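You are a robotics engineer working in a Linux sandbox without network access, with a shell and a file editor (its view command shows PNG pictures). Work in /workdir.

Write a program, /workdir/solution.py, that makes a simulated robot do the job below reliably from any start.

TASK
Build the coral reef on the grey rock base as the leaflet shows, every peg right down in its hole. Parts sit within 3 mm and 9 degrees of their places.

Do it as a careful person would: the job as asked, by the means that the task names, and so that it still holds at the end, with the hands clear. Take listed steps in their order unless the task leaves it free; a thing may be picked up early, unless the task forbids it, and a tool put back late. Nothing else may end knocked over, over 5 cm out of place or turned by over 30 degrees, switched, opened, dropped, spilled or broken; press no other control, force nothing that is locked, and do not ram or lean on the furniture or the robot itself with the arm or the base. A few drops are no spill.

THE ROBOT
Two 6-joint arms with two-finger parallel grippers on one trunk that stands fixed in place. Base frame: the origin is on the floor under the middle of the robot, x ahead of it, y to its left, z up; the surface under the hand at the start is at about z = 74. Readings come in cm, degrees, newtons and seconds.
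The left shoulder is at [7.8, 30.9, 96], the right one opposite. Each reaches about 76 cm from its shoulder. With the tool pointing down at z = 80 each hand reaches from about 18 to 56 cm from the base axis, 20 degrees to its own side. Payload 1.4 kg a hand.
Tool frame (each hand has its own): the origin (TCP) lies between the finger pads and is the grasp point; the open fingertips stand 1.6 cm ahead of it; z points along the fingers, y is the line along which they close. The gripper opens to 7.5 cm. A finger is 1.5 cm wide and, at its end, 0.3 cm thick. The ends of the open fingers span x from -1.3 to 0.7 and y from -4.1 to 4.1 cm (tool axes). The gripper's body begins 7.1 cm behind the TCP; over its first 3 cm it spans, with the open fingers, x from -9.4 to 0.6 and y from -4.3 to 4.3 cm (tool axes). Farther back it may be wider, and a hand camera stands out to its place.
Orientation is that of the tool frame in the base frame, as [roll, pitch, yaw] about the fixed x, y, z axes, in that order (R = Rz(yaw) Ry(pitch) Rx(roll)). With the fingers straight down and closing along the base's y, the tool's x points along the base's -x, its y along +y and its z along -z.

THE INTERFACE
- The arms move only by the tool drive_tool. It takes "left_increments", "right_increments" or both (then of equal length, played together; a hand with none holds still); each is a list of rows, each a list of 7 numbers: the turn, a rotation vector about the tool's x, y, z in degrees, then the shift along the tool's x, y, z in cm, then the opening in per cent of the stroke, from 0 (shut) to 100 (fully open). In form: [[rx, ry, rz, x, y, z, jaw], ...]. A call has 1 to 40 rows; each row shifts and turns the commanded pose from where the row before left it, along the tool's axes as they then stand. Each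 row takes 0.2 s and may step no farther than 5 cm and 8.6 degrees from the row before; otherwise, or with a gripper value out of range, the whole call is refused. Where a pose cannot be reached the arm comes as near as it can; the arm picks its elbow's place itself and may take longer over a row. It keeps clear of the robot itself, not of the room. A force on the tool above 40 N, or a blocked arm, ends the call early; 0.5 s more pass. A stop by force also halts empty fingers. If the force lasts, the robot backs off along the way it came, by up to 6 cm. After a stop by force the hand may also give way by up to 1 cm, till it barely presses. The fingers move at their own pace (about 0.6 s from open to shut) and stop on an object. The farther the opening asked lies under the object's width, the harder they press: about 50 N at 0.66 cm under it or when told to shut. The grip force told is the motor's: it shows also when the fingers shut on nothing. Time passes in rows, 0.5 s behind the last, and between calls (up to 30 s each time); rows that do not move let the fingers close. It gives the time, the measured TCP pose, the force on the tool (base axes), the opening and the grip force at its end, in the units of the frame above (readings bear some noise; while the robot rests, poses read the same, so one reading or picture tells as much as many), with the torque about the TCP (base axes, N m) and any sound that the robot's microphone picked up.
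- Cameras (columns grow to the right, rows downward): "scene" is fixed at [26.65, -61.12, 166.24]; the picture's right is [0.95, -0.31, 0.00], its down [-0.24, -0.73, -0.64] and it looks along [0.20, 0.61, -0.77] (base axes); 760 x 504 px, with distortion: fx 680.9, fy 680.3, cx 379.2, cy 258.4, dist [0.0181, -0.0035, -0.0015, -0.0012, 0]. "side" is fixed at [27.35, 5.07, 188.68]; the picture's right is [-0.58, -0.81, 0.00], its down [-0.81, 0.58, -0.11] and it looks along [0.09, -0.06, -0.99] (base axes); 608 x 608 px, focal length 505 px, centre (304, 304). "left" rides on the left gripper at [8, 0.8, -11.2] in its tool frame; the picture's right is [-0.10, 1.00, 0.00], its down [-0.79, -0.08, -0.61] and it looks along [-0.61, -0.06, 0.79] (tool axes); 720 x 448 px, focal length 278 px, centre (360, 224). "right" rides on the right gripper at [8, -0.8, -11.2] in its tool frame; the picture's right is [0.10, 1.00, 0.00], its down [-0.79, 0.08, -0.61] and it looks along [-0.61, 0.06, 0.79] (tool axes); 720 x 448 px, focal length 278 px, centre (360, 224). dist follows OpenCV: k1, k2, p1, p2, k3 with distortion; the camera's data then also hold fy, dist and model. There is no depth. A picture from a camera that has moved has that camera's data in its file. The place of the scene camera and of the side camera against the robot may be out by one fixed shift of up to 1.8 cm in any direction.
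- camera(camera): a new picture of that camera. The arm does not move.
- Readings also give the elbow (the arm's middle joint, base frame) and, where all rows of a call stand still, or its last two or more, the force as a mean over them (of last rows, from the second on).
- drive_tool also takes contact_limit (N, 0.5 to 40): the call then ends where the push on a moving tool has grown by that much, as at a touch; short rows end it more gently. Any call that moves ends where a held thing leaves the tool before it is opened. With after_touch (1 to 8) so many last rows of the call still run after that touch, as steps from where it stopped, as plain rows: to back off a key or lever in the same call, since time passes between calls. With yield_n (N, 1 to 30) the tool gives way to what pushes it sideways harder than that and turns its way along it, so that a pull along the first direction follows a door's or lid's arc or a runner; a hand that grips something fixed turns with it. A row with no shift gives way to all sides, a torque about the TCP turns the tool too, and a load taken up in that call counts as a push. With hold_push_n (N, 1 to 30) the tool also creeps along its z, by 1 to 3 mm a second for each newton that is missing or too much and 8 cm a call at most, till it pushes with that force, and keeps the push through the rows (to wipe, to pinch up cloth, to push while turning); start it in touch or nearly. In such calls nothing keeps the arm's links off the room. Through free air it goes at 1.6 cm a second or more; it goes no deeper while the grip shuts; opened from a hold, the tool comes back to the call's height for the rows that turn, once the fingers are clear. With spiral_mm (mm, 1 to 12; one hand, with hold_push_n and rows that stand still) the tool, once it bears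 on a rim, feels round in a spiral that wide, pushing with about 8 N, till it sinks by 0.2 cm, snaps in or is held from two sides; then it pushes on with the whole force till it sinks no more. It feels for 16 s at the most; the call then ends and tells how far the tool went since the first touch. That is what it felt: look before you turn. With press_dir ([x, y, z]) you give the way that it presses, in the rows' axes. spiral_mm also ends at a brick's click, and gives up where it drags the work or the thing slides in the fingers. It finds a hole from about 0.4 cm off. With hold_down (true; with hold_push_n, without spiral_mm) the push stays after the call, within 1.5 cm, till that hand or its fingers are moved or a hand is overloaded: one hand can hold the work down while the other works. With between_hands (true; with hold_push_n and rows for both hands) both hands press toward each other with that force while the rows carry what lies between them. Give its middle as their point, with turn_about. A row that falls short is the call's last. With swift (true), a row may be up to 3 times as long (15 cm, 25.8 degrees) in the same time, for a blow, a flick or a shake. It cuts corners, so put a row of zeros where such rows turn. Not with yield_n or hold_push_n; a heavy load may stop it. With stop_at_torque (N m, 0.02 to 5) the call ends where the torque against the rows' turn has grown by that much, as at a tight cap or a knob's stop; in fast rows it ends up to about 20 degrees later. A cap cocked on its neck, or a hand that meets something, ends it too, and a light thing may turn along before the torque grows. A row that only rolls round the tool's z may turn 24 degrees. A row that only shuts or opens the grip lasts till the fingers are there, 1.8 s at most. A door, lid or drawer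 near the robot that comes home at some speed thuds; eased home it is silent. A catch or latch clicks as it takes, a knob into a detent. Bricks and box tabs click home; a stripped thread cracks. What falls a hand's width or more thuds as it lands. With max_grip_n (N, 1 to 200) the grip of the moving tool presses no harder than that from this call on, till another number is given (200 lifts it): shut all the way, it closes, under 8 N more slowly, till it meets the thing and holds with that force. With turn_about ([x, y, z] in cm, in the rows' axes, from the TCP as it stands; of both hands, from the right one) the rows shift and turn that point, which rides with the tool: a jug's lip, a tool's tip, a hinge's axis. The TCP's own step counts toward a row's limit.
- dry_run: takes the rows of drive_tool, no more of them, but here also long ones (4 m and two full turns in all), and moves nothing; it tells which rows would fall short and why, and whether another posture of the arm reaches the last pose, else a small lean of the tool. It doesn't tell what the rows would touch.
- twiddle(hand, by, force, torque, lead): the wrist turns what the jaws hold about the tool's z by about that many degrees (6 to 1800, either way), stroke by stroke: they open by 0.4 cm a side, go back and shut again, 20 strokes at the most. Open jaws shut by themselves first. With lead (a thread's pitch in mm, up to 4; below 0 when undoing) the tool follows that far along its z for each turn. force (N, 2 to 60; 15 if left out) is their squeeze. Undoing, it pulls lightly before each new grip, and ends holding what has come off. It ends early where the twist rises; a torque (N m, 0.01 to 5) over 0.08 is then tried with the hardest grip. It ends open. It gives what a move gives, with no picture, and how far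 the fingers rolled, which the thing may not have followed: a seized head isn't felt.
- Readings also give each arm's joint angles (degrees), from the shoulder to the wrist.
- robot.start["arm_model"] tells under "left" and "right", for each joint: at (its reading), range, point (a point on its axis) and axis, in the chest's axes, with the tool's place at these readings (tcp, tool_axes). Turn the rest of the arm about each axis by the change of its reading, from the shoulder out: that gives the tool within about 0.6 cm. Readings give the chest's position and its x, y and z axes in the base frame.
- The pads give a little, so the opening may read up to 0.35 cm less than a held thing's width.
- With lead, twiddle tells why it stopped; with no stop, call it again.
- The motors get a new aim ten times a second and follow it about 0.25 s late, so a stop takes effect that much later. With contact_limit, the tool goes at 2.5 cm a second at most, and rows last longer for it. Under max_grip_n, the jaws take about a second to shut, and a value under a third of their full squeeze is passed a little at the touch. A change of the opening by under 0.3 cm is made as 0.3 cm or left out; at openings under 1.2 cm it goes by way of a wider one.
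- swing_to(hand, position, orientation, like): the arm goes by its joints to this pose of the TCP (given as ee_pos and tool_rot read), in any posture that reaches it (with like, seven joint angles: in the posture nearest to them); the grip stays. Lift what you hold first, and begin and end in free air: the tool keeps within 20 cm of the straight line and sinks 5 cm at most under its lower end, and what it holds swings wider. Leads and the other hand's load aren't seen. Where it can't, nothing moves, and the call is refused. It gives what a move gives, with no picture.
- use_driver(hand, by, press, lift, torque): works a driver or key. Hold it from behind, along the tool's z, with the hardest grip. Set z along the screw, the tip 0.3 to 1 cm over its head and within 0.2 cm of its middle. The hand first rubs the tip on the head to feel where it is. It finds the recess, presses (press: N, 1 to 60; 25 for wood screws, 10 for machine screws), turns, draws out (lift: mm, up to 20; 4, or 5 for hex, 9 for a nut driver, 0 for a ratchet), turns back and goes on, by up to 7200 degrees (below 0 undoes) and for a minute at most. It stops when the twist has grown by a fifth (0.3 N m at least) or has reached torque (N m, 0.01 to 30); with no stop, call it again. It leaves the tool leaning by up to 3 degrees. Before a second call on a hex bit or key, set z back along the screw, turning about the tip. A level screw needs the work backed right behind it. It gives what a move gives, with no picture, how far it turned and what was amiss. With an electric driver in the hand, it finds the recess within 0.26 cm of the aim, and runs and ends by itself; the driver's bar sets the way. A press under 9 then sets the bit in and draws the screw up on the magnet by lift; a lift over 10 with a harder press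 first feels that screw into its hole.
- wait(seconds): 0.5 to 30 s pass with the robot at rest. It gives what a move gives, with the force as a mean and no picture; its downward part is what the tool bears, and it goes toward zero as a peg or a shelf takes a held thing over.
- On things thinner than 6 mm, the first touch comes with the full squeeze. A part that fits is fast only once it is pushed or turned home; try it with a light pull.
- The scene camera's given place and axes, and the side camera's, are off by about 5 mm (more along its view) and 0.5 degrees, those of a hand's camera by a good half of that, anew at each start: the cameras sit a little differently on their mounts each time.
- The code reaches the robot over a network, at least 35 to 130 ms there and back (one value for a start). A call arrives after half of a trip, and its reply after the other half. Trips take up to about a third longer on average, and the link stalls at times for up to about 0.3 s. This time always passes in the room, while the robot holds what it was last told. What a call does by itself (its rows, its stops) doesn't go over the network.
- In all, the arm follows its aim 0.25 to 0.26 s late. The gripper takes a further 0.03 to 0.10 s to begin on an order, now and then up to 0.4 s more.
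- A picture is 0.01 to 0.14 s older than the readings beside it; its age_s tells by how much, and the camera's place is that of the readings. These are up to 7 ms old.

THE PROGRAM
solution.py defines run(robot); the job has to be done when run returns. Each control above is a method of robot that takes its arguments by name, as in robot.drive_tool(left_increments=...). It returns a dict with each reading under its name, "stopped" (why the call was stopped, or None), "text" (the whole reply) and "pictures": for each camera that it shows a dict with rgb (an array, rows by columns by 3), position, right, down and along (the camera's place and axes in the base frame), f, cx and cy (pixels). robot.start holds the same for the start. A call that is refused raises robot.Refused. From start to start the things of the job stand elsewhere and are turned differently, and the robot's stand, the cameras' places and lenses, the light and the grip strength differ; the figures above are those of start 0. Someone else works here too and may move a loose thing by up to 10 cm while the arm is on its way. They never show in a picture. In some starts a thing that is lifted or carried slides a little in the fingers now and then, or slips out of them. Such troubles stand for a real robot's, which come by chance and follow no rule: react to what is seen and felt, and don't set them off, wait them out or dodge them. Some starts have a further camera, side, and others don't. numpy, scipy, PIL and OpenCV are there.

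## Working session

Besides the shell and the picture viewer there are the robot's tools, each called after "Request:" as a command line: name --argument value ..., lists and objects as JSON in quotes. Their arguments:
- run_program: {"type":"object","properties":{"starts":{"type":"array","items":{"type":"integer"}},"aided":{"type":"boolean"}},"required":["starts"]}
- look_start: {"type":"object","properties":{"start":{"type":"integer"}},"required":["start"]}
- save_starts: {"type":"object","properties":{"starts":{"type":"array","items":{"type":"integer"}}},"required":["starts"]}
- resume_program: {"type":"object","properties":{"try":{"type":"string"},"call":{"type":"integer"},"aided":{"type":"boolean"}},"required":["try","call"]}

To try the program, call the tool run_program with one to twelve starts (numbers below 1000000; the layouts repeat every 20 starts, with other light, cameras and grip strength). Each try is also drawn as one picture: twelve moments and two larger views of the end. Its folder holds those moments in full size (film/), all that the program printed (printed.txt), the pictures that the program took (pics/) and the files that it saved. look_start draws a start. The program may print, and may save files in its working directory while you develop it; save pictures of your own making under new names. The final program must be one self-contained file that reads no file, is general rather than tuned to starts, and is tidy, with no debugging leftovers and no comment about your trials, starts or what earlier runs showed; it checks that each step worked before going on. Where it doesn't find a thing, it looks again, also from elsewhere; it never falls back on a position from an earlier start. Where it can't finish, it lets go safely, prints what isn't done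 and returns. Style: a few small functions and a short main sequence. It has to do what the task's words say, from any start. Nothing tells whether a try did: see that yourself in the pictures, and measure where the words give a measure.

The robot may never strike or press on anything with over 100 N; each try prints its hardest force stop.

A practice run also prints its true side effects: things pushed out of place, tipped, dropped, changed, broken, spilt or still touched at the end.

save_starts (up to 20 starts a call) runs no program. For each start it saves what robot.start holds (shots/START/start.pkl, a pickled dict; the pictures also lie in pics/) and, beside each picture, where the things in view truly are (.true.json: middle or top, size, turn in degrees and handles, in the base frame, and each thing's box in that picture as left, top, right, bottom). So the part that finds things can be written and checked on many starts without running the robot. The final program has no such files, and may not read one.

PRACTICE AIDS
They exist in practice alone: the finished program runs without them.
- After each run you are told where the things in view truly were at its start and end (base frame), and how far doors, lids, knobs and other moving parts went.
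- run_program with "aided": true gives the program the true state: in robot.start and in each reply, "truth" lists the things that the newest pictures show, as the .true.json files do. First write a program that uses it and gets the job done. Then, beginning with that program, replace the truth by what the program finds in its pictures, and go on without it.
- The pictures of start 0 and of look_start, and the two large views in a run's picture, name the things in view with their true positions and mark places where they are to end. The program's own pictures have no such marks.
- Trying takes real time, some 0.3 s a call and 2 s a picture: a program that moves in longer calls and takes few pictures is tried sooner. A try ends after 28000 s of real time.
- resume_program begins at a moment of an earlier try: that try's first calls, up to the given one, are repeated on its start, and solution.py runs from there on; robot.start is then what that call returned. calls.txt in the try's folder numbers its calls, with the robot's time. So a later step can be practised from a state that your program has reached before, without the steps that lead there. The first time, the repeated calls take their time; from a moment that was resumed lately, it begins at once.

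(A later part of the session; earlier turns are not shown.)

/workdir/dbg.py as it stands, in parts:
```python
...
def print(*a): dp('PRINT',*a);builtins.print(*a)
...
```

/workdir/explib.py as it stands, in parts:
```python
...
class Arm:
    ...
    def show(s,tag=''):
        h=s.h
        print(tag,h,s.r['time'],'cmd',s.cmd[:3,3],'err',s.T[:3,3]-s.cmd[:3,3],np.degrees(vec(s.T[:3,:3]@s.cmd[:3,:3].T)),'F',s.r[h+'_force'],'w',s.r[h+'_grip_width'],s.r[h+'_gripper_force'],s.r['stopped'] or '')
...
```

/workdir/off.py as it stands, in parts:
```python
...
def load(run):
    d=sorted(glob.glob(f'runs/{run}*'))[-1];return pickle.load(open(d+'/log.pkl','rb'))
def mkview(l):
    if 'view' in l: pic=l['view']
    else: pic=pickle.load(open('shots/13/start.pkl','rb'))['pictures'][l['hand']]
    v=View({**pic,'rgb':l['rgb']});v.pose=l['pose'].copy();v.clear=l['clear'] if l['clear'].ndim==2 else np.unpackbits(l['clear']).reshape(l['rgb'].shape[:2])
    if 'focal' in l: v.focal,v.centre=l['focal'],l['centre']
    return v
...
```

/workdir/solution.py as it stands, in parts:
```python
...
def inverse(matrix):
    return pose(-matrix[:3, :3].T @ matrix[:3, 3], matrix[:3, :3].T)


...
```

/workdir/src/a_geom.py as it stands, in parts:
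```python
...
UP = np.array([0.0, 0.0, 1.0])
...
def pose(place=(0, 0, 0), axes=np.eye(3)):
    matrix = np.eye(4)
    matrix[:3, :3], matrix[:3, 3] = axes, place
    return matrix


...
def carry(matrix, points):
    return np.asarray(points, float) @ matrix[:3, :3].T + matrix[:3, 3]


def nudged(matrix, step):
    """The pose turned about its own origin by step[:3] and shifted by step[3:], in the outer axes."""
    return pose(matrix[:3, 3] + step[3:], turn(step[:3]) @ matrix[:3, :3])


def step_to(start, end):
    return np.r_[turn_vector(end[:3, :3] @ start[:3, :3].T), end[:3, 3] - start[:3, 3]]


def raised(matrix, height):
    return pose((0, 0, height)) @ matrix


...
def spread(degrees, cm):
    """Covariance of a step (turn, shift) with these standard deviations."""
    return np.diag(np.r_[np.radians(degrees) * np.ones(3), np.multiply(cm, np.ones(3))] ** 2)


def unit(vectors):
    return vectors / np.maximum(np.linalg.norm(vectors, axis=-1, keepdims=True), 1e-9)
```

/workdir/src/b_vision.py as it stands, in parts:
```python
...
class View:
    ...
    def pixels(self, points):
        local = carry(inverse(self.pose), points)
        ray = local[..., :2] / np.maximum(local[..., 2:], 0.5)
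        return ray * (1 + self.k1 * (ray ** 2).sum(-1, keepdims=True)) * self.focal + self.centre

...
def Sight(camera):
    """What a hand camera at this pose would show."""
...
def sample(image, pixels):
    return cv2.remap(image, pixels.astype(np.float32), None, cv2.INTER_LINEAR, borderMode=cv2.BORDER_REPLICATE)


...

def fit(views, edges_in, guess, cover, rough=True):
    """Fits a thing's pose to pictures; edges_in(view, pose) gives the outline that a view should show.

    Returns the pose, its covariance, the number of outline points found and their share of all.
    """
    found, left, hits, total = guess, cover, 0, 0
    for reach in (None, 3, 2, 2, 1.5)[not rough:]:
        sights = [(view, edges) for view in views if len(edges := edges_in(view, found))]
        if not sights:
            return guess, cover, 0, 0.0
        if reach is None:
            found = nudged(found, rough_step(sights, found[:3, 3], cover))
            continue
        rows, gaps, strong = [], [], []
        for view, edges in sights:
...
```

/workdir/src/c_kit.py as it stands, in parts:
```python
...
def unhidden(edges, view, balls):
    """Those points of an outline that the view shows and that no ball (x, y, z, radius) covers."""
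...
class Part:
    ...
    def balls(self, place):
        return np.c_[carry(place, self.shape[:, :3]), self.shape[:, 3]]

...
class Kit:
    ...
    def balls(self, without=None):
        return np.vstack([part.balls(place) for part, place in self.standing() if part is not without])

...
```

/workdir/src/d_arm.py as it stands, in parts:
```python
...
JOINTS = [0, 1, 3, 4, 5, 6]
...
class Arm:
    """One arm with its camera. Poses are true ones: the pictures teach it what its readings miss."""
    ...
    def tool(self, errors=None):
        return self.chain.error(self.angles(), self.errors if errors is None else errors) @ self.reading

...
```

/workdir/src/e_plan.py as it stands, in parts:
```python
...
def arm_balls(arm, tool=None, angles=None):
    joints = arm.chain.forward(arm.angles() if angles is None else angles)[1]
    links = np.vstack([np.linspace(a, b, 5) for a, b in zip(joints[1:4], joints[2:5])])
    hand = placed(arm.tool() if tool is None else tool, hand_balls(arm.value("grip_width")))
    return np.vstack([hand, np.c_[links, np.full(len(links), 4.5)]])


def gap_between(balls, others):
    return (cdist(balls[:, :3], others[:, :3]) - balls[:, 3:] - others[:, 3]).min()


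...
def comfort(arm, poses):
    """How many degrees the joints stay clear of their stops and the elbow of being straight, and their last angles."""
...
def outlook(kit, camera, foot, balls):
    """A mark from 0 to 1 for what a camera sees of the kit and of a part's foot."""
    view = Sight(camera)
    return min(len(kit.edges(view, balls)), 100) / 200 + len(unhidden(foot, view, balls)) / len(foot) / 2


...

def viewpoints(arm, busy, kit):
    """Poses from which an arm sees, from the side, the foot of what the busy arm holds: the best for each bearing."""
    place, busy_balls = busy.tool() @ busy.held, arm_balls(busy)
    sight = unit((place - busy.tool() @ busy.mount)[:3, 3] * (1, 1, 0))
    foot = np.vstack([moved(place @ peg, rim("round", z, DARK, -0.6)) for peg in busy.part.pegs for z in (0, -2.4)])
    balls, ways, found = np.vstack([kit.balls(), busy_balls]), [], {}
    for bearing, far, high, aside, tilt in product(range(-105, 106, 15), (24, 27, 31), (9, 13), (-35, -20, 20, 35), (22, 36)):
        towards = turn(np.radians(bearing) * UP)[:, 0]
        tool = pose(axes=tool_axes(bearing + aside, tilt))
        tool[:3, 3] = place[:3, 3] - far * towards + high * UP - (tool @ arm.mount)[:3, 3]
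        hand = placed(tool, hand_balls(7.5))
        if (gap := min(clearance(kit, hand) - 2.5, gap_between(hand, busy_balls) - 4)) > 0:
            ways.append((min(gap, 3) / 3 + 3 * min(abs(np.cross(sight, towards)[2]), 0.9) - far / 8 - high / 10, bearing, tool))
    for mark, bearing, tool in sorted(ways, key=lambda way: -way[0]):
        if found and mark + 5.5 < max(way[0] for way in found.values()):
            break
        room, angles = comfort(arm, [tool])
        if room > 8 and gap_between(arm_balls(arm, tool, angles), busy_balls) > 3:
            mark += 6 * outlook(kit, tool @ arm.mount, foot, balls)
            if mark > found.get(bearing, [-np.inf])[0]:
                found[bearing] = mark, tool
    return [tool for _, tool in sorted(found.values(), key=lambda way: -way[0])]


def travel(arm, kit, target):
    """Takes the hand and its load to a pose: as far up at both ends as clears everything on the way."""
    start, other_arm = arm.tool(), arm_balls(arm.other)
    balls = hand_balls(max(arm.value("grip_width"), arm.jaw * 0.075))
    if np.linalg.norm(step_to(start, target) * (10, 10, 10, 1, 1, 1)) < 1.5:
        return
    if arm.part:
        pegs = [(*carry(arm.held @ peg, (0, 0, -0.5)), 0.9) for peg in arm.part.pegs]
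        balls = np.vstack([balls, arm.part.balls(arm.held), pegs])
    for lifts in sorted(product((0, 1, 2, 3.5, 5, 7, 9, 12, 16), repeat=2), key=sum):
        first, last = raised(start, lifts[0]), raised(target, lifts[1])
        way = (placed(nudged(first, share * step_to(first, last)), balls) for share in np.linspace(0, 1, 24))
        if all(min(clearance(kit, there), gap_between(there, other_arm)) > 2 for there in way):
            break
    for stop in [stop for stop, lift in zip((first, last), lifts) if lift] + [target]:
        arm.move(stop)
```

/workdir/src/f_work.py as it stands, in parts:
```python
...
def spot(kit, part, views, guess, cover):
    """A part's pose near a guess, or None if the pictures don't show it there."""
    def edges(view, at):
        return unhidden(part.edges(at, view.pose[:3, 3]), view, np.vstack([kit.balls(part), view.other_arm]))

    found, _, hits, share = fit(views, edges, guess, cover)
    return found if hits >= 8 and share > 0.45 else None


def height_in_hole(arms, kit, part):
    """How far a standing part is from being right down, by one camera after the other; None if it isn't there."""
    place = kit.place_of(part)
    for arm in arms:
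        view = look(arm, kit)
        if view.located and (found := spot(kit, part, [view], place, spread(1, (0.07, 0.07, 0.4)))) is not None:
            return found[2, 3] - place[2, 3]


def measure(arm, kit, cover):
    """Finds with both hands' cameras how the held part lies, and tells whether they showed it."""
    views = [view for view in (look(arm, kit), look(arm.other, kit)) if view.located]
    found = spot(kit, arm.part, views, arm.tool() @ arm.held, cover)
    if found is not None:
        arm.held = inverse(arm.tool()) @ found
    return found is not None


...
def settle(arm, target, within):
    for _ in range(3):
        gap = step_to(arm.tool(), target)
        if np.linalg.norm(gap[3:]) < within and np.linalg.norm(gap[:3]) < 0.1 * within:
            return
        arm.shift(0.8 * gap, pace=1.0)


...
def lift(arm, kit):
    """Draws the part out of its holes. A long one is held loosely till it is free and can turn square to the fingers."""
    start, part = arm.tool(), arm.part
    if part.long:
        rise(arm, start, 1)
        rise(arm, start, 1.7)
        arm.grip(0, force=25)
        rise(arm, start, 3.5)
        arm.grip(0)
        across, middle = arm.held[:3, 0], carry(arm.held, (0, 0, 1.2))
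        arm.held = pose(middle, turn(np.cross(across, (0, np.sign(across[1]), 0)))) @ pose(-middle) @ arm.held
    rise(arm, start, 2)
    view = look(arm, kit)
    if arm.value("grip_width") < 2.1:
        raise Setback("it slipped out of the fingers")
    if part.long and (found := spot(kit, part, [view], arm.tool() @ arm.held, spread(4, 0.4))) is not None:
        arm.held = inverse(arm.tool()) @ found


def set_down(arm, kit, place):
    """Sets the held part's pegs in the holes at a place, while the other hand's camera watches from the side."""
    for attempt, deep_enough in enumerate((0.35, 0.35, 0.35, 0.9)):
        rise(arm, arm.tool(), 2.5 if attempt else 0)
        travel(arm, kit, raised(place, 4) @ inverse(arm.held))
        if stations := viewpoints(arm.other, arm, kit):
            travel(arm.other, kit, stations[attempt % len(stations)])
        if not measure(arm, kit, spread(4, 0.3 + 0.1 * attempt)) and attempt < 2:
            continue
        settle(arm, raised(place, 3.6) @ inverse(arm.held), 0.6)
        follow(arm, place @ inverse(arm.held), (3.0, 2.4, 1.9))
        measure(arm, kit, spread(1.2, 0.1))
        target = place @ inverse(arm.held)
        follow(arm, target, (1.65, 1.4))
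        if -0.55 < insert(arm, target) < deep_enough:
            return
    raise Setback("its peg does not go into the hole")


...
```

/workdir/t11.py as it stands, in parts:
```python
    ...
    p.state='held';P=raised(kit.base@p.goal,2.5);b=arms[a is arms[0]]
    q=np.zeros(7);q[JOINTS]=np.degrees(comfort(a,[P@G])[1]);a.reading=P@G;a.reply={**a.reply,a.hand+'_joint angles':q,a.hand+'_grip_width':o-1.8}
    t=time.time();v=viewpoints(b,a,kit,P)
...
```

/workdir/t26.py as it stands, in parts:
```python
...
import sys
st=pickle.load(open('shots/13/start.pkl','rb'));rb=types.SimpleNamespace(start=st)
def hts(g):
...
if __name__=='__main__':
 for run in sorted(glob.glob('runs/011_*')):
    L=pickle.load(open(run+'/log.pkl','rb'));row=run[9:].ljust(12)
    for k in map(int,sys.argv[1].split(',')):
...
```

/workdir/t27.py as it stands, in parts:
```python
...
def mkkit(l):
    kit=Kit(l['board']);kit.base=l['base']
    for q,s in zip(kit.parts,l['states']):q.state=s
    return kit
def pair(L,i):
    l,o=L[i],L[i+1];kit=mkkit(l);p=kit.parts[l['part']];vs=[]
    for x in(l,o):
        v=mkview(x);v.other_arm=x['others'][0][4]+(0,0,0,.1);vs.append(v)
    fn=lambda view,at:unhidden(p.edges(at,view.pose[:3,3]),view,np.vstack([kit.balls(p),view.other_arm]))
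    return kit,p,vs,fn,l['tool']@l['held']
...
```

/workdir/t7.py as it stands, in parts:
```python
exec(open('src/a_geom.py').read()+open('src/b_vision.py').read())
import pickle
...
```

View /workdir/v/a.png

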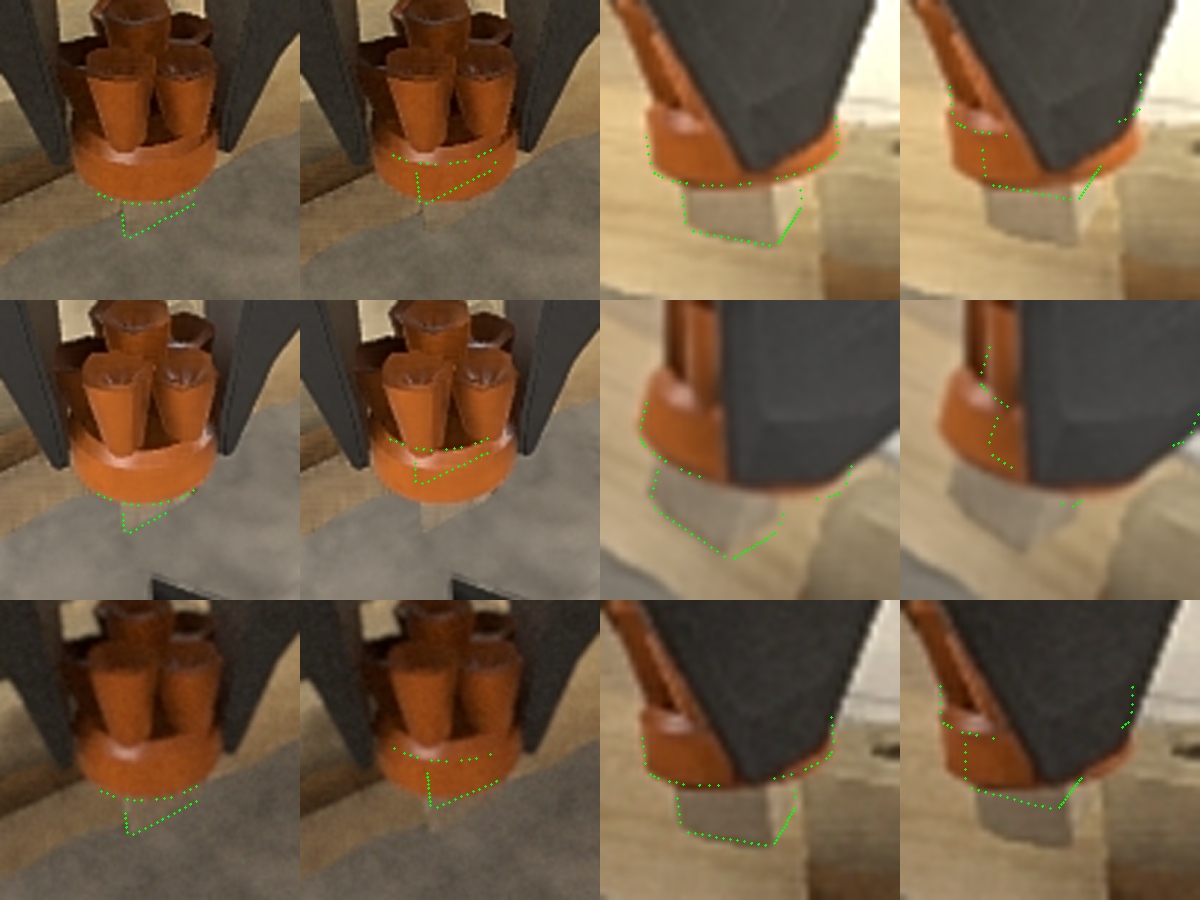

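```bash
cd /workdir && f(){ grep -m1 -B9 -A9 "down $2" runs/012_start$1/out.txt | grep -v "settle" | cut -c1-140; echo; }; f 36 0.91; f 28 1.10; f 21 0.99
```

```text
   look 108 c 720 lift r True 110 0.67 innov [-0.01  0.09 -0.05 -0.02 -0.04 -0.04] w 3.31 waits 2 
   look 109 c 726 set_down r True 140 0.65 innov [-0.2  -0.07 -0.12  0.2  -0.24 -0.04] w 3.31 waits 2 
   look 110 c 728 set_down l True 333 0.86 innov [-0.19 -0.09  0.16  0.04  0.05  0.02] w 5.62 waits 1 
    spot set_down sea_anemone 2 True 78 0.74 [ 0.51  0.91  1.63 -0.03  0.03  0.02] 
   look 111 c 734 set_down r True 124 0.62 innov [-0.13 -0.09  0.16  0.05 -0.05 -0.03] w 3.31 waits 1 
   look 112 c 737 set_down l True 338 0.87 innov [-0.02 -0.03  0.    0.01  0.01 -0.  ] w 5.62 waits 2 
    spot set_down sea_anemone 2 True 80 0.87 [ 0.1   0.4   0.11 -0.03 -0.01  0.04] 
   hover 739 F [-0.3, 0.1, 0.7] w 3.31 off [-0.35  0.15  0.07 -0.06 -0.1   1.34]
   down 0.91 748 F [-1.6, 0.2, 3.7] w 3.31 off [ 0.41 -0.82 -0.08  0.08  0.05  0.95]
   look 113 c 756 set_down r True 141 0.64 innov [-0.07  0.05  0.05 -0.03 -0.   -0.07] w 3.31 waits 2 
   look 114 c 758 set_down l True 38 0.86 innov [ 0.13  0.01  0.32  0.05  0.13 -0.02] w 5.62 waits 1 
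    spot set_down sea_anemone 2 True 80 0.80 [-0.48  1.92  0.98 -0.01  0.01 -0.04] 
   look 115 c 763 set_down r True 127 0.62 innov [-0.04 -0.07  0.15  0.02  0.01  0.01] w 3.31 waits 1 
   look 116 c 766 set_down l True 14 0.70 innov [ 0.05 -0.05 -0.05  0.01  0.01 -0.01] w 5.62 waits 2 
    spot set_down sea_anemone 2 True 71 0.77 [-0.02 -0.35 -0.31 -0.01  0.    0.02] 
   hover 768 F [-0.1, -0.8, 0.1] w 3.31 off [ 0.01 -0.32 -0.14 -0.03 -0.01  1.49]
   down -0.05 779 F [-0.4, 0.5, 1.6] w 3.31 off [ 0.7  -0.91 -0.03 -0.04  0.13  0.04]

   look 14 c 93 lift l True 179 0.73 innov [ 0.03  0.11  0.07 -0.03  0.   -0.07] w 3.4 waits 1 
   look 15 c 99 set_down l True 127 0.59 innov [ 0.18 -0.22  0.    0.1   0.19  0.09] w 3.4 waits 1 
   look 16 c 101 set_down r True 248 0.90 innov [ 0.19 -0.01 -0.05 -0.02  0.02 -0.13] w 7.5 waits 1 
    spot set_down rock_pillar 2 True 34 0.77 [ 0.75 -0.19  0.2   0.05  0.03 -0.  ] 
   look 17 c 107 set_down l True 143 0.61 innov [ 0.15 -0.14 -0.11  0.05 -0.01  0.05] w 3.4 waits 1 
   look 18 c 110 set_down r True 247 0.89 innov [ 0.02 -0.03 -0.   -0.01  0.01 -0.01] w 7.5 waits 2 
    spot set_down rock_pillar 2 True 29 0.69 [ 0.29 -0.04  0.02 -0.01  0.02 -0.  ] 
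   hover 112 F [-0.8, -0.2, -0.5] w 3.4 off [ 0.16  0.06  0.07  0.05 -0.07  1.56]
   down 1.10 118 F [2.1, 0.4, 0.3] w 3.4 off [-0.86 -1.19 -0.01  0.18 -0.1   1.14]
   look 19 c 123 set_down l True 145 0.67 innov [ 0.09  0.03 -0.04 -0.02 -0.02 -0.05] w 3.4 waits 1 
   look 20 c 126 set_down r True 248 0.89 innov [ 0.    0.01  0.01 -0.01 -0.01 -0.02] w 7.5 waits 2 
    spot set_down rock_pillar 2 True 35 0.81 [-0.34  0.22  0.07 -0.01 -0.04 -0.01] 
   look 21 c 131 set_down l True 143 0.65 innov [ 0.04 -0.02  0.07  0.03  0.07  0.04] w 3.4 waits 1 
   look 22 c 134 set_down r True 243 0.88 innov [ 0.01  0.    0.   -0.01  0.   -0.  ] w 7.5 waits 2 
    spot set_down rock_pillar 2 True 36 0.86 [ 0.22 -0.19 -0.02  0.02  0.01  0.01] 
   hover 136 F [0.5, 0.5, -0.4] w 3.4 off [ 0.03 -0.28  0.16  0.04  0.09  1.53]
   down -0.12 146 F [-0.6, 0.6, 3.7] w 3.4 off [ 0.04 -0.28  0.16  0.04  0.   -0.06]

   look 68 c 475 lift l True 158 0.76 innov [-0.08  0.04  0.03 -0.04  0.01 -0.03] w 2.45 waits 2 
   look 69 c 482 set_down l True 113 0.85 innov [ 0.1  -0.1   0.14  0.05  0.13  0.04] w 2.45 waits 2 
   look 70 c 485 set_down r True 144 0.75 innov [-0.44 -0.09 -0.13  0.   -0.15 -0.12] w 5.3 waits 2 
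    spot set_down staghorn_coral 2 True 50 0.62 [ 1.24 -0.55 -0.55 -0.07  0.01  0.05] 
   look 71 c 491 set_down l True 118 0.89 innov [ 0.02 -0.02 -0.14 -0.03 -0.13 -0.01] w 2.45 waits 1 
   look 72 c 494 set_down r True 145 0.75 innov [-0.09 -0.07  0.02 -0.02 -0.03 -0.01] w 5.3 waits 2 
    spot set_down staghorn_coral 2 True 63 0.80 [-0.76  0.11  0.09  0.02  0.03  0.04] 
   hover 496 F [0.9, 0.0, -0.2] w 2.45 off [-0.27 -0.01  0.01  0.11 -0.04  1.63]
   down 0.99 504 F [-1.3, 0.0, -1.1] w 2.45 off [-0.24  0.26 -0.04 -0.06 -0.02  1.18]
   look 73 c 509 set_down l True 109 0.82 innov [ 0.07  0.01  0.01  0.01  0.01 -0.05] w 2.45 waits 1 
   look 74 c 512 set_down r True 142 0.74 innov [-0.03 -0.07  0.05 -0.03 -0.   -0.  ] w 5.3 waits 2 
    spot set_down staghorn_coral 2 False 19 0.40 [ 4.31  1.64 -0.31  0.25  0.34  1.09] 
   look 75 c 518 set_down l True 116 0.87 innov [ 0.   -0.03  0.01 -0.    0.02  0.03] w 2.45 waits 1 
   look 76 c 521 set_down r True 153 0.80 innov [-0.03 -0.05 -0.04 -0.02  0.   -0.01] w 5.3 waits 2 
    spot set_down staghorn_coral 2 True 28 0.56 [-1.65 -0.06 -0.44  0.08  0.29  0.99] 
  TEXT 525 ['left hand out of reach, approached as far as the arm can: row 1 (row 1: the arm would meet the other arm; short by 0.4 cm and 0
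   look 77 c 527 set_down l True 113 0.84 innov [ 0.11 -0.07  0.2   0.05  0.11  0.02] w 2.45 waits 1 
```

```bash
cd /workdir && cat > t28.py <<'E'
__name__='x';exec(open('t27.py').read())
R={}
for run in sorted(glob.glob('runs/012_*')+glob.glob('runs/011_*')):
    L=pickle.load(open(run+'/log.pkl','rb'))
    for i,l in enumerate(L):
        if l['tag'] in('pick','take') and l['part'] is None and l['width']>3.9:
            kit=mkkit(l);v=mkview(l)
            ps=[p for p in kit.parts if p.state=='rack'];p=min(ps,key=lambda p:np.linalg.norm((kit.board@p.seat)[:2,3]-l['tool'][:2,3]));at=kit.board@p.seat
            if p.sockets:continue
            e=p.edges(at,v.pose[:3,3]);e=e[e[:,5]<-.5]
            c=np.median(sample(v.log,v.pixels(e[:,:3]+.3*UP)[None])[0],0);ref=np.median(v.log.reshape(-1,3),0)
            wood=np.median(sample(v.log,v.pixels(e[:,:3]-.4*UP)[None])[0],0)
            ch=lambda c:c-c.mean()
            R.setdefault(p.kind,[]).append(np.r_[ch(c),ch(c-ref),ch(wood-ref),np.exp(c)-20])
for k,r in R.items():
    r=np.array(r);print(k.ljust(15),'raw',r[:,:3].mean(0),r[:,:3].std(0),'rel',r[:,3:6].mean(0),r[:,3:6].std(0),'wood',r[:,6:9].mean(0),r[:,9:].mean(0).round())
E
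python t28.py
```

```text
cup coral       raw [ 0.57  0.05 -0.62] [0.03 0.02 0.04] rel [ 0.39  0.02 -0.42] [0.02 0.02 0.03] wood [ 0.09 -0.01 -0.08] [143.  77.  30.]
tube sponge     raw [-0.22  0.05  0.17] [0.04 0.03 0.05] rel [-0.39  0.02  0.37] [0.04 0.03 0.04] wood [ 0.05 -0.   -0.05] [ 66.  92. 108.]
sea fan         raw [ 0.59 -0.17 -0.42] [0.04 0.03 0.03] rel [ 0.43 -0.19 -0.23] [0.03 0.03 0.03] wood [ 0.1  -0.01 -0.1 ] [87. 29. 18.]
staghorn coral  raw [ 0.06  0.01 -0.08] [0.03 0.01 0.04] rel [-0.1  -0.01  0.11] [0.03 0.01 0.04] wood [ 0.1   0.01 -0.1 ] [173. 163. 149.]
sea urchin      raw [ 0.1  -0.23  0.13] [0.03 0.02 0.05] rel [-0.06 -0.25  0.31] [0.02 0.02 0.04] wood [ 0.1  -0.   -0.09] [94. 62. 97.]
brain coral     raw [ 0.43  0.2  -0.63] [0.02 0.02 0.03] rel [ 0.25  0.16 -0.41] [0.01 0.01 0.02] wood [ 0.11  0.01 -0.12] [141. 108.  36.]
sea anemone     raw [ 0.25 -0.09 -0.16] [0.03 0.01 0.03] rel [ 0.07 -0.11  0.04] [0.02 0.01 0.02] wood [ 0.09 -0.   -0.08] [157. 106.  97.]
plate coral     raw [-0.07  0.19 -0.12] [0.04 0.01 0.04] rel [-0.26  0.15  0.11] [0.02 0.01 0.01] wood [ 0.06  0.01 -0.07] [103. 138.  95.]
```

```bash
cd /workdir && cat > t29.py <<'E'
__name__='x';exec(open('t27.py').read())
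import os
def allpairs():
    if os.path.exists('pairs.pkl'): return pickle.load(open('pairs.pkl','rb'))
    P=[]
    for run in sorted(glob.glob('runs/012_*')+glob.glob('runs/011_*')):
        L=pickle.load(open(run+'/log.pkl','rb'));held=None
        for i,l in enumerate(L[:-1]):
            if l['tag'] in('lift','pick') and l['part'] is not None: held=None;continue
            if l.get('part') is not None and L[i+1]['hand']!=l['hand'] and l['tag'] in('place','set_down'):
                first=held is None
                if first: held=l['held']
                if first or run[5:8]=='012' and L[i-2]['tag']=='set_down' and L[i-3]['tag']=='lift': P.append((run[5:],i,first,{**l,'held':held},L[i+1]))
    pickle.dump(P,open('pairs.pkl','wb'));return P
if 'main' in sys.argv:
  P=allpairs();print(len(P));rng=np.random.default_rng(0);out=[]
  for run,i,first,l,o in P:
    if not first or run[:3]=='011' and rng.random()<.5:continue
    kit,p,vs,fn,at=pair([l,o],0)
    ref,_,h0,s0=fit(vs,fn,at,spread(4,.15),rough=False)
    row=[h0,s0,np.linalg.norm(step_to(at,ref)[3:])]
    d=np.r_[np.radians(3)*rng.normal(size=3),.25*unit(rng.normal(size=3))];g=nudged(ref,d)
    for guess,cov,r in((at,spread(4,.15),True),(at,spread(4,.4),True),(g,spread(4,.15),False),(g,spread(4,.15),True),(g,spread(4,.4),True)):
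        f,_,h,s=fit(vs,fn,guess,cov,r);row+=[h/h0,np.linalg.norm(carry(f,(0,0,-1.2))-carry(ref,(0,0,-1.2)))]
    out.append((run,i,p.kind,np.array(row)))
  pickle.dump(out,open('o29.pkl','wb'))
  A=np.array([o[3] for o in out]);print(len(A),'local share',np.percentile(A[:,1],[0,5,50]),'step',np.percentile(A[:,2],[50,95,100]))
  for k,name in enumerate(['rough tight','rough wide','pert local','pert rough tight','pert rough wide']):
    r,e=A[:,3+2*k],A[:,4+2*k];bad=e>.2;print(name,'bad',bad.sum(),'>.1',(e>.1).sum(),'ratio of bad',np.sort(r[bad])[::-1][:10],'err',np.sort(e[bad])[::-1][:6])
E
time python t29.py main
```

```text
270
140 local share [0.47 0.59 0.73] step [0.09 0.21 0.34]
rough tight bad 0 >.1 5 ratio of bad [] err []
rough wide bad 18 >.1 28 ratio of bad [0.88 0.72 0.71 0.7  0.69 0.68 0.66 0.55 0.55 0.51] err [1.32 1.22 1.18 1.15 1.06 1.02]
pert local bad 19 >.1 57 ratio of bad [1.02 1.   0.96 0.94 0.89 0.89 0.88 0.88 0.84 0.82] err [0.31 0.3  0.3  0.3  0.3  0.29]
pert rough tight bad 3 >.1 15 ratio of bad [0.97 0.94 0.85] err [0.25 0.23 0.21]
pert rough wide bad 23 >.1 34 ratio of bad [1.06 0.89 0.71 0.67 0.67 0.65 0.62 0.61 0.57 0.51] err [1.47 1.45 1.4  1.39 1.3  1.28]
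real	0m48.876s
user	1m29.797s
sys	0m5.034s
```

```bash
cd /workdir && grep -H "TEXT\|STOP" runs/012_*/out.txt runs/011_*/out.txt | cut -c6-260 | head -20; echo; grep -h "spot take\|spot build\|spot lift" runs/012_*/out.txt | awk '{k=$2" "$3; n[k]++; if($5=="False")f[k]++; if(!(k in m)||$7<m[k])m[k]=$7} END{for(k in n)print k,n[k],"fail",f[k]+0,"min",m[k]}' | sort; grep -h "look" runs/012_*/out.txt | grep -o "waits [0-9]*" | sort | uniq -c; grep -H "look.*False" runs/012_*/out.txt | cut -c6-130
```

```text
012_start21/out.txt:  TEXT 525 ['left hand out of reach, approached as far as the arm can: row 1 (row 1: the arm would meet the other arm; short by 0.4 cm and 0.0 degrees)']
012_start21/out.txt:  TEXT 531 ['left hand out of reach, approached as far as the arm can: row 1 (row 1: the arm would meet the other arm; short by 0.5 cm and 0.0 degrees)']
012_start21/out.txt:  TEXT 532 ['left hand out of reach, approached as far as the arm can: row 2 (row 2: the arm would meet the other arm; short by 0.6 cm and 0.0 degrees)']
012_start21/out.txt:  TEXT 572 ['right hand out of reach, approached as far as the arm can: row 14 (row 14: the arm is stretched; short by 0.8 cm and 2.0 degrees)']
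012_start21/out.txt:  TEXT 651 ['right hand out of reach, approached as far as the arm can: row 4 (row 4: the arm is stretched; short by 1.0 cm and 7.0 degrees)']

build brain_coral 4 fail 0 min 0.59
build cup_coral 5 fail 0 min 0.72
build plate_coral 4 fail 0 min 0.88
build rock_ledge 5 fail 0 min 0.66
build rock_pillar 10 fail 0 min 0.56
build sea_anemone 4 fail 0 min 0.91
build sea_fan 5 fail 0 min 0.62
build sea_urchin 4 fail 0 min 0.72
build staghorn_coral 8 fail 0 min 0.88
build tube_sponge 10 fail 0 min 0.75
lift rock_ledge 5 fail 0 min 0.52
take brain_coral 8 fail 0 min 0.69
take cup_coral 16 fail 0 min 0.62
take plate_coral 8 fail 0 min 0.78
take rock_ledge 10 fail 0 min 0.73
take rock_pillar 20 fail 0 min 0.75
take sea_anemone 8 fail 0 min 0.75
take sea_fan 10 fail 0 min 0.62
take sea_urchin 8 fail 0 min 0.66
take staghorn_coral 18 fail 0 min 0.75
take tube_sponge 20 fail 0 min 0.66
    500 waits 1
    191 waits 2
      8 waits 3
      1 waits 4
      1 waits 6
012_start28/out.txt:   look 53 c 363 take l False 1 0.05 innov [-0.  0. -0. -0. -0.  0.] w 4.72 waits 1 
012_start43/out.txt:   look 49 c 337 take l False 8 0.50 innov [ 0.1  -0.1   0.06  0.06  0.08 -0.03] w 5.12 waits 1 
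```

```bash
cd /workdir && cat > t30.py <<'E'
__name__='x';exec(open('t27.py').read())
R={}
for run in sorted(glob.glob('runs/012_*')):
    L=pickle.load(open(run+'/log.pkl','rb'))
    for i,l in enumerate(L[:-1]):
        if l['tag']=='set_down' and l['part'] is not None and L[i+1]['hand']!=l['hand']:
            A=L[i+1]['others'][0][4];B=l['others'][0][4]
            D=cdist(A[:,:3],B[:,:3])-A[:,3:]-B[:,3];a,b=np.unravel_index(D.argmin(),D.shape)
            R.setdefault(l['part'],[]).append(round(D.min(),1))
            if run.endswith('21') and 69<=i<=80: print(i,D.min().round(1),a,b,len(A),A[a],B[b],l['tool'][:3,3],L[i+1]['tool'][:3,3])
for k,r in sorted(R.items()):print(k,np.sort(r)[:12])
E
python t30.py
```

```text
69 3.3 124 132 133 [ 30.34  27.01 116.26   4.5 ] [ 31.66  15.01 113.8    4.5 ] [53.81 19.87 90.54] [35.28 17.11 93.64]
71 3.4 124 132 133 [ 30.62  27.19 115.5    4.5 ] [ 31.65  14.98 113.89   4.5 ] [53.73 19.6  88.31] [35.25 17.13 93.65]
73 3.5 124 132 133 [ 30.54  27.2  116.06   4.5 ] [ 31.66  15.01 113.8    4.5 ] [53.71 19.77 90.2 ] [35.2  17.17 93.66]
75 3.4 124 132 133 [ 30.4   27.18 116.23   4.5 ] [ 31.58  15.06 113.86   4.5 ] [53.79 19.75 90.5 ] [35.16 17.19 93.65]
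77 2.7 124 132 133 [ 30.59  26.63 115.45   4.5 ] [ 31.59  15.06 113.92   4.5 ] [53.74 19.49 88.11] [35.14 17.21 93.64]
79 3.0 125 132 133 [ 36.57  25.81 115.06   4.5 ] [ 33.63  14.76 111.29   4.5 ] [53.64 19.37 89.26] [39.59  8.71 92.97]
0 [5.6 5.8 5.9 6.5 6.6 6.6 6.7 6.7 6.9 7.  7.  7. ]
1 [5.1 5.7 6.4 6.9 7.  7.1 7.1 7.1 7.2 7.2 7.3 7.4]
2 [5.2 6.1 6.3 6.5 7.2 7.2 7.3 7.4 8.1 8.7]
3 [4.5 5.3 7.2 7.5 7.6 7.8 8.  8.  8.3 8.6]
4 [7.1 7.2 7.2 7.6 7.7 8.1 8.2 8.6 8.8 8.8]
5 [5.3 5.5 5.5 5.7 6.9 7.  7.7 7.9 7.9 8.5]
6 [5.9 6.3 7.2 7.2 7.4 7.4 8.  8.2 8.2 8.4]
7 [2.3 2.5 2.5 2.6 2.7 2.9 3.  3.3 3.4 3.4 3.5 4.1]
8 [6.6 7.1 7.3 7.3 7.3 7.7 8.2 8.2]
9 [6.5 6.7 8.3 8.4 8.6 8.6 8.8 9.2]
10 [5.4 6.  7.1 7.5 7.5 8.  8.1 8.9]
11 [4.1 5.4 5.6 6.5 7.3 7.6 7.7 7.8 7.9 7.9 8.5]
12 [4.1 5.2 5.6 6.6 7.  8.  8.  8.2]
```

```bash
cd /workdir && python - <<'E'
def sub(path, old, new):
    s=open(path).read(); assert s.count(old)==1,(path,old,s.count(old)); open(path,'w').write(s.replace(old,new))
f='src/f_work.py'
sub(f,'''    found, _, hits, share = fit(views, edges, guess, cover)
    return found''','''    near, far = (fit(views, edges, guess, widened * cover) for widened in (1, 7))
    found, _, hits, share = far if far[2] > 1.25 * near[2] + 3 else near
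    return found''')
sub(f,'"""A part\'s pose near a guess, or None if the pictures don\'t show it there."""','"""A part\'s pose near a guess (farther off only if that fits clearly better), or None if it doesn\'t show."""')
sub(f,'stations[attempt % len(stations)]','stations[attempt // 2 % len(stations)]')
sub(f,'spread(4, 0.3 + 0.1 * attempt)) and attempt < 2','spread(3, 0.15)) and attempt == 1')
sub(f,'spread(1.2, 0.1)','spread(1.2, 0.07)')
sub(f,'spread(1, (0.07, 0.07, 0.4))','spread(1, (0.07, 0.07, 0.2))')
sub(f,'arm.tool() @ arm.held, spread(4, 0.4))','arm.tool() @ arm.held, spread(3, 0.25))')
sub('src/e_plan.py','busy_balls) > 3:','busy_balls) > 5.5:')
sub('src/b_vision.py','def fit(views, edges_in, guess, cover, rough=True):','def fit(views, edges_in, guess, cover):')
sub('src/b_vision.py','(None, 3, 2, 2, 1.5)[not rough:]','(None, 3, 2, 2, 1.5)')
E
cat > t31.py <<'E'
__name__='x';exec(open('t29.py').read())
P=allpairs();rng=np.random.default_rng(1);A=[]
for run,i,first,l,o in P:
    if not first or rng.random()<.3:continue
    kit,p,vs,fn,at=pair([l,o],0);ref=fit(vs,fn,at,spread(3,.15))[0];row=[]
    for size,ang in((0,0),(.3,3),(.6,5)):
        d=np.r_[np.radians(ang)*rng.normal(size=3),size*unit(rng.normal(size=3))];g=nudged(ref,d) if size else at
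        f=spot(kit,p,vs,g,spread(3,.15));row.append(np.nan if f is None else np.linalg.norm(carry(f,(0,0,-1.2))-carry(ref,(0,0,-1.2))))
    A.append(row)
    if not row[0]<.15:print(run,i,p.kind,row[0])
A=np.array(A);print(len(A))
for e in A.T:print('none',np.isnan(e).sum(),'>.2',(e>.2).sum(),'>.5',(e>.5).sum())
E
python t31.py &
cat > t32.py <<'E'
__name__='x';exec(open('t27.py').read())
st=pickle.load(open('shots/13/start.pkl','rb'));rb=types.SimpleNamespace(start=st)
for run in('012_start21','012_start36','012_start43'):
    L=load(run);seen=set()
    for i,l in enumerate(L[:-1]):
        if l['tag']=='set_down' and l['part'] in(3,5,6,7,11,12) and l['part'] not in seen:
            seen.add(l['part']);kit=mkkit(l);o=L[i+1];arms=[]
            for x in(l,o):
                a=Arm(rb,x['hand']);a.errors,a.mount,a.reading=x['errors'],x['mount'],x['read'];q=np.zeros(7);q[JOINTS]=np.degrees(x['q']);a.reply={a.hand+'_joint angles':q,a.hand+'_grip_width':x['width']};arms.append(a)
            a,b=arms;a.part,a.held=kit.parts[l['part']],l['held'];t=time.time();V=viewpoints(b,a,kit);at=a.tool()@a.held
            row=''
            for v in V[:3]:
                s=Sight(v@b.mount);balls=np.vstack([kit.balls(),arm_balls(a)]);e=a.part.edges(raised(at,-2.1),s.pose[:3,3]);d=at[:3,3]-s.pose[:3,3]
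                row+=f" | bear {np.degrees(np.arctan2(d[1],d[0])):.0f} far {np.linalg.norm(d[:2]):.0f} kit {len(kit.edges(s,balls))} part {len(unhidden(e,s,balls))}/{len(e)}"
            print(run[9:],l['part'],len(V),'%.1fs'%(time.time()-t),row)
E
python t32.py; wait
```

```text
21 3 1 0.4s  | bear 45 far 27 kit 328 part 44/44
21 5 1 0.4s  | bear 30 far 27 kit 232 part 65/67
21 6 1 0.4s  | bear 30 far 27 kit 256 part 59/59
21 7 1 0.4s  | bear 45 far 27 kit 187 part 51/51
36 3 1 0.6s  | bear 60 far 27 kit 186 part 47/47
36 5 1 0.4s  | bear 30 far 27 kit 230 part 63/66
36 6 1 0.6s  | bear 15 far 27 kit 252 part 59/59
36 7 1 0.7s  | bear 30 far 27 kit 251 part 52/52
36 11 2 0.7s  | bear -45 far 27 kit 384 part 57/57 | bear -75 far 27 kit 37 part 27/61
36 12 2 0.6s  | bear -45 far 27 kit 329 part 55/55 | bear -75 far 27 kit 48 part 11/57
43 3 1 0.4s  | bear 45 far 27 kit 327 part 44/44
43 5 1 0.5s  | bear 15 far 27 kit 207 part 56/70
43 6 1 0.6s  | bear 45 far 24 kit 195 part 55/55
43 7 1 0.7s  | bear 45 far 27 kit 187 part 51/51
43 11 1 0.5s  | bear -60 far 27 kit 188 part 60/60
43 12 1 0.4s  | bear -75 far 27 kit 151 part 42/57
141
none 0 >.2 0 >.5 0
none 1 >.2 9 >.5 1
none 4 >.2 25 >.5 11
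```

```bash
cd /workdir && python - <<'E'
def sub(path, old, new):
    s=open(path).read(); assert s.count(old)==1,(path,old,s.count(old)); open(path,'w').write(s.replace(old,new))
f='src/e_plan.py'
sub(f,'def viewpoints(arm, busy, kit):','def viewpoint(arm, busy, kit):')
sub(f,'"""Poses from which an arm sees, from the side, the foot of what the busy arm holds: the best for each bearing."""','"""The pose from which an arm best sees, from the side, the foot of what the busy arm holds."""')
sub(f,'balls, ways, found = np.vstack([kit.balls(), busy_balls]), [], {}','balls, ways, best_mark, best = np.vstack([kit.balls(), busy_balls]), [], -np.inf, arm.park')
sub(f,'- far / 8 - high / 10, bearing, tool))','- far / 8 - high / 10, tool))')
s=open(f).read();i=s.index('    for mark, bearing, tool in sorted');j=s.index('def travel(')
open(f,'w').write(s[:i]+'''    for mark, tool in sorted(ways, key=lambda way: -way[0]):
        if mark + 5.5 < best_mark:
            break
        room, angles = comfort(arm, [tool])
        if room > 8 and gap_between(arm_balls(arm, tool, angles), busy_balls) > 5.5:
            mark += 6 * outlook(kit, tool @ arm.mount, foot, balls)
            if mark > best_mark:
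                best_mark, best = mark, tool
    return best


'''+s[j:])
f='src/f_work.py'
s=open(f).read();i=s.index('        travel(arm, kit, raised(place, 4) @');j=s.index('        settle(arm, raised(place, 3.6)')
open(f,'w').write(s[:i]+'''        travel(arm, kit, raised(place, 4 + attempt % 2) @ inverse(arm.held))
        travel(arm.other, kit, viewpoint(arm.other, arm, kit))
        measure(arm, kit, spread(3, 0.15))
'''+s[j:])
sub(f,'''how the held part lies, and tells whether they showed it."""''','''how the held part lies."""''')
sub(f,'''        arm.held = inverse(arm.tool()) @ found
    return found is not None
''','''        arm.held = inverse(arm.tool()) @ found
''')
E
sh mk.sh none.py; python -c "exec(open('solution.py').read().split('import pickle')[0])"
```

```text
(no output)
```

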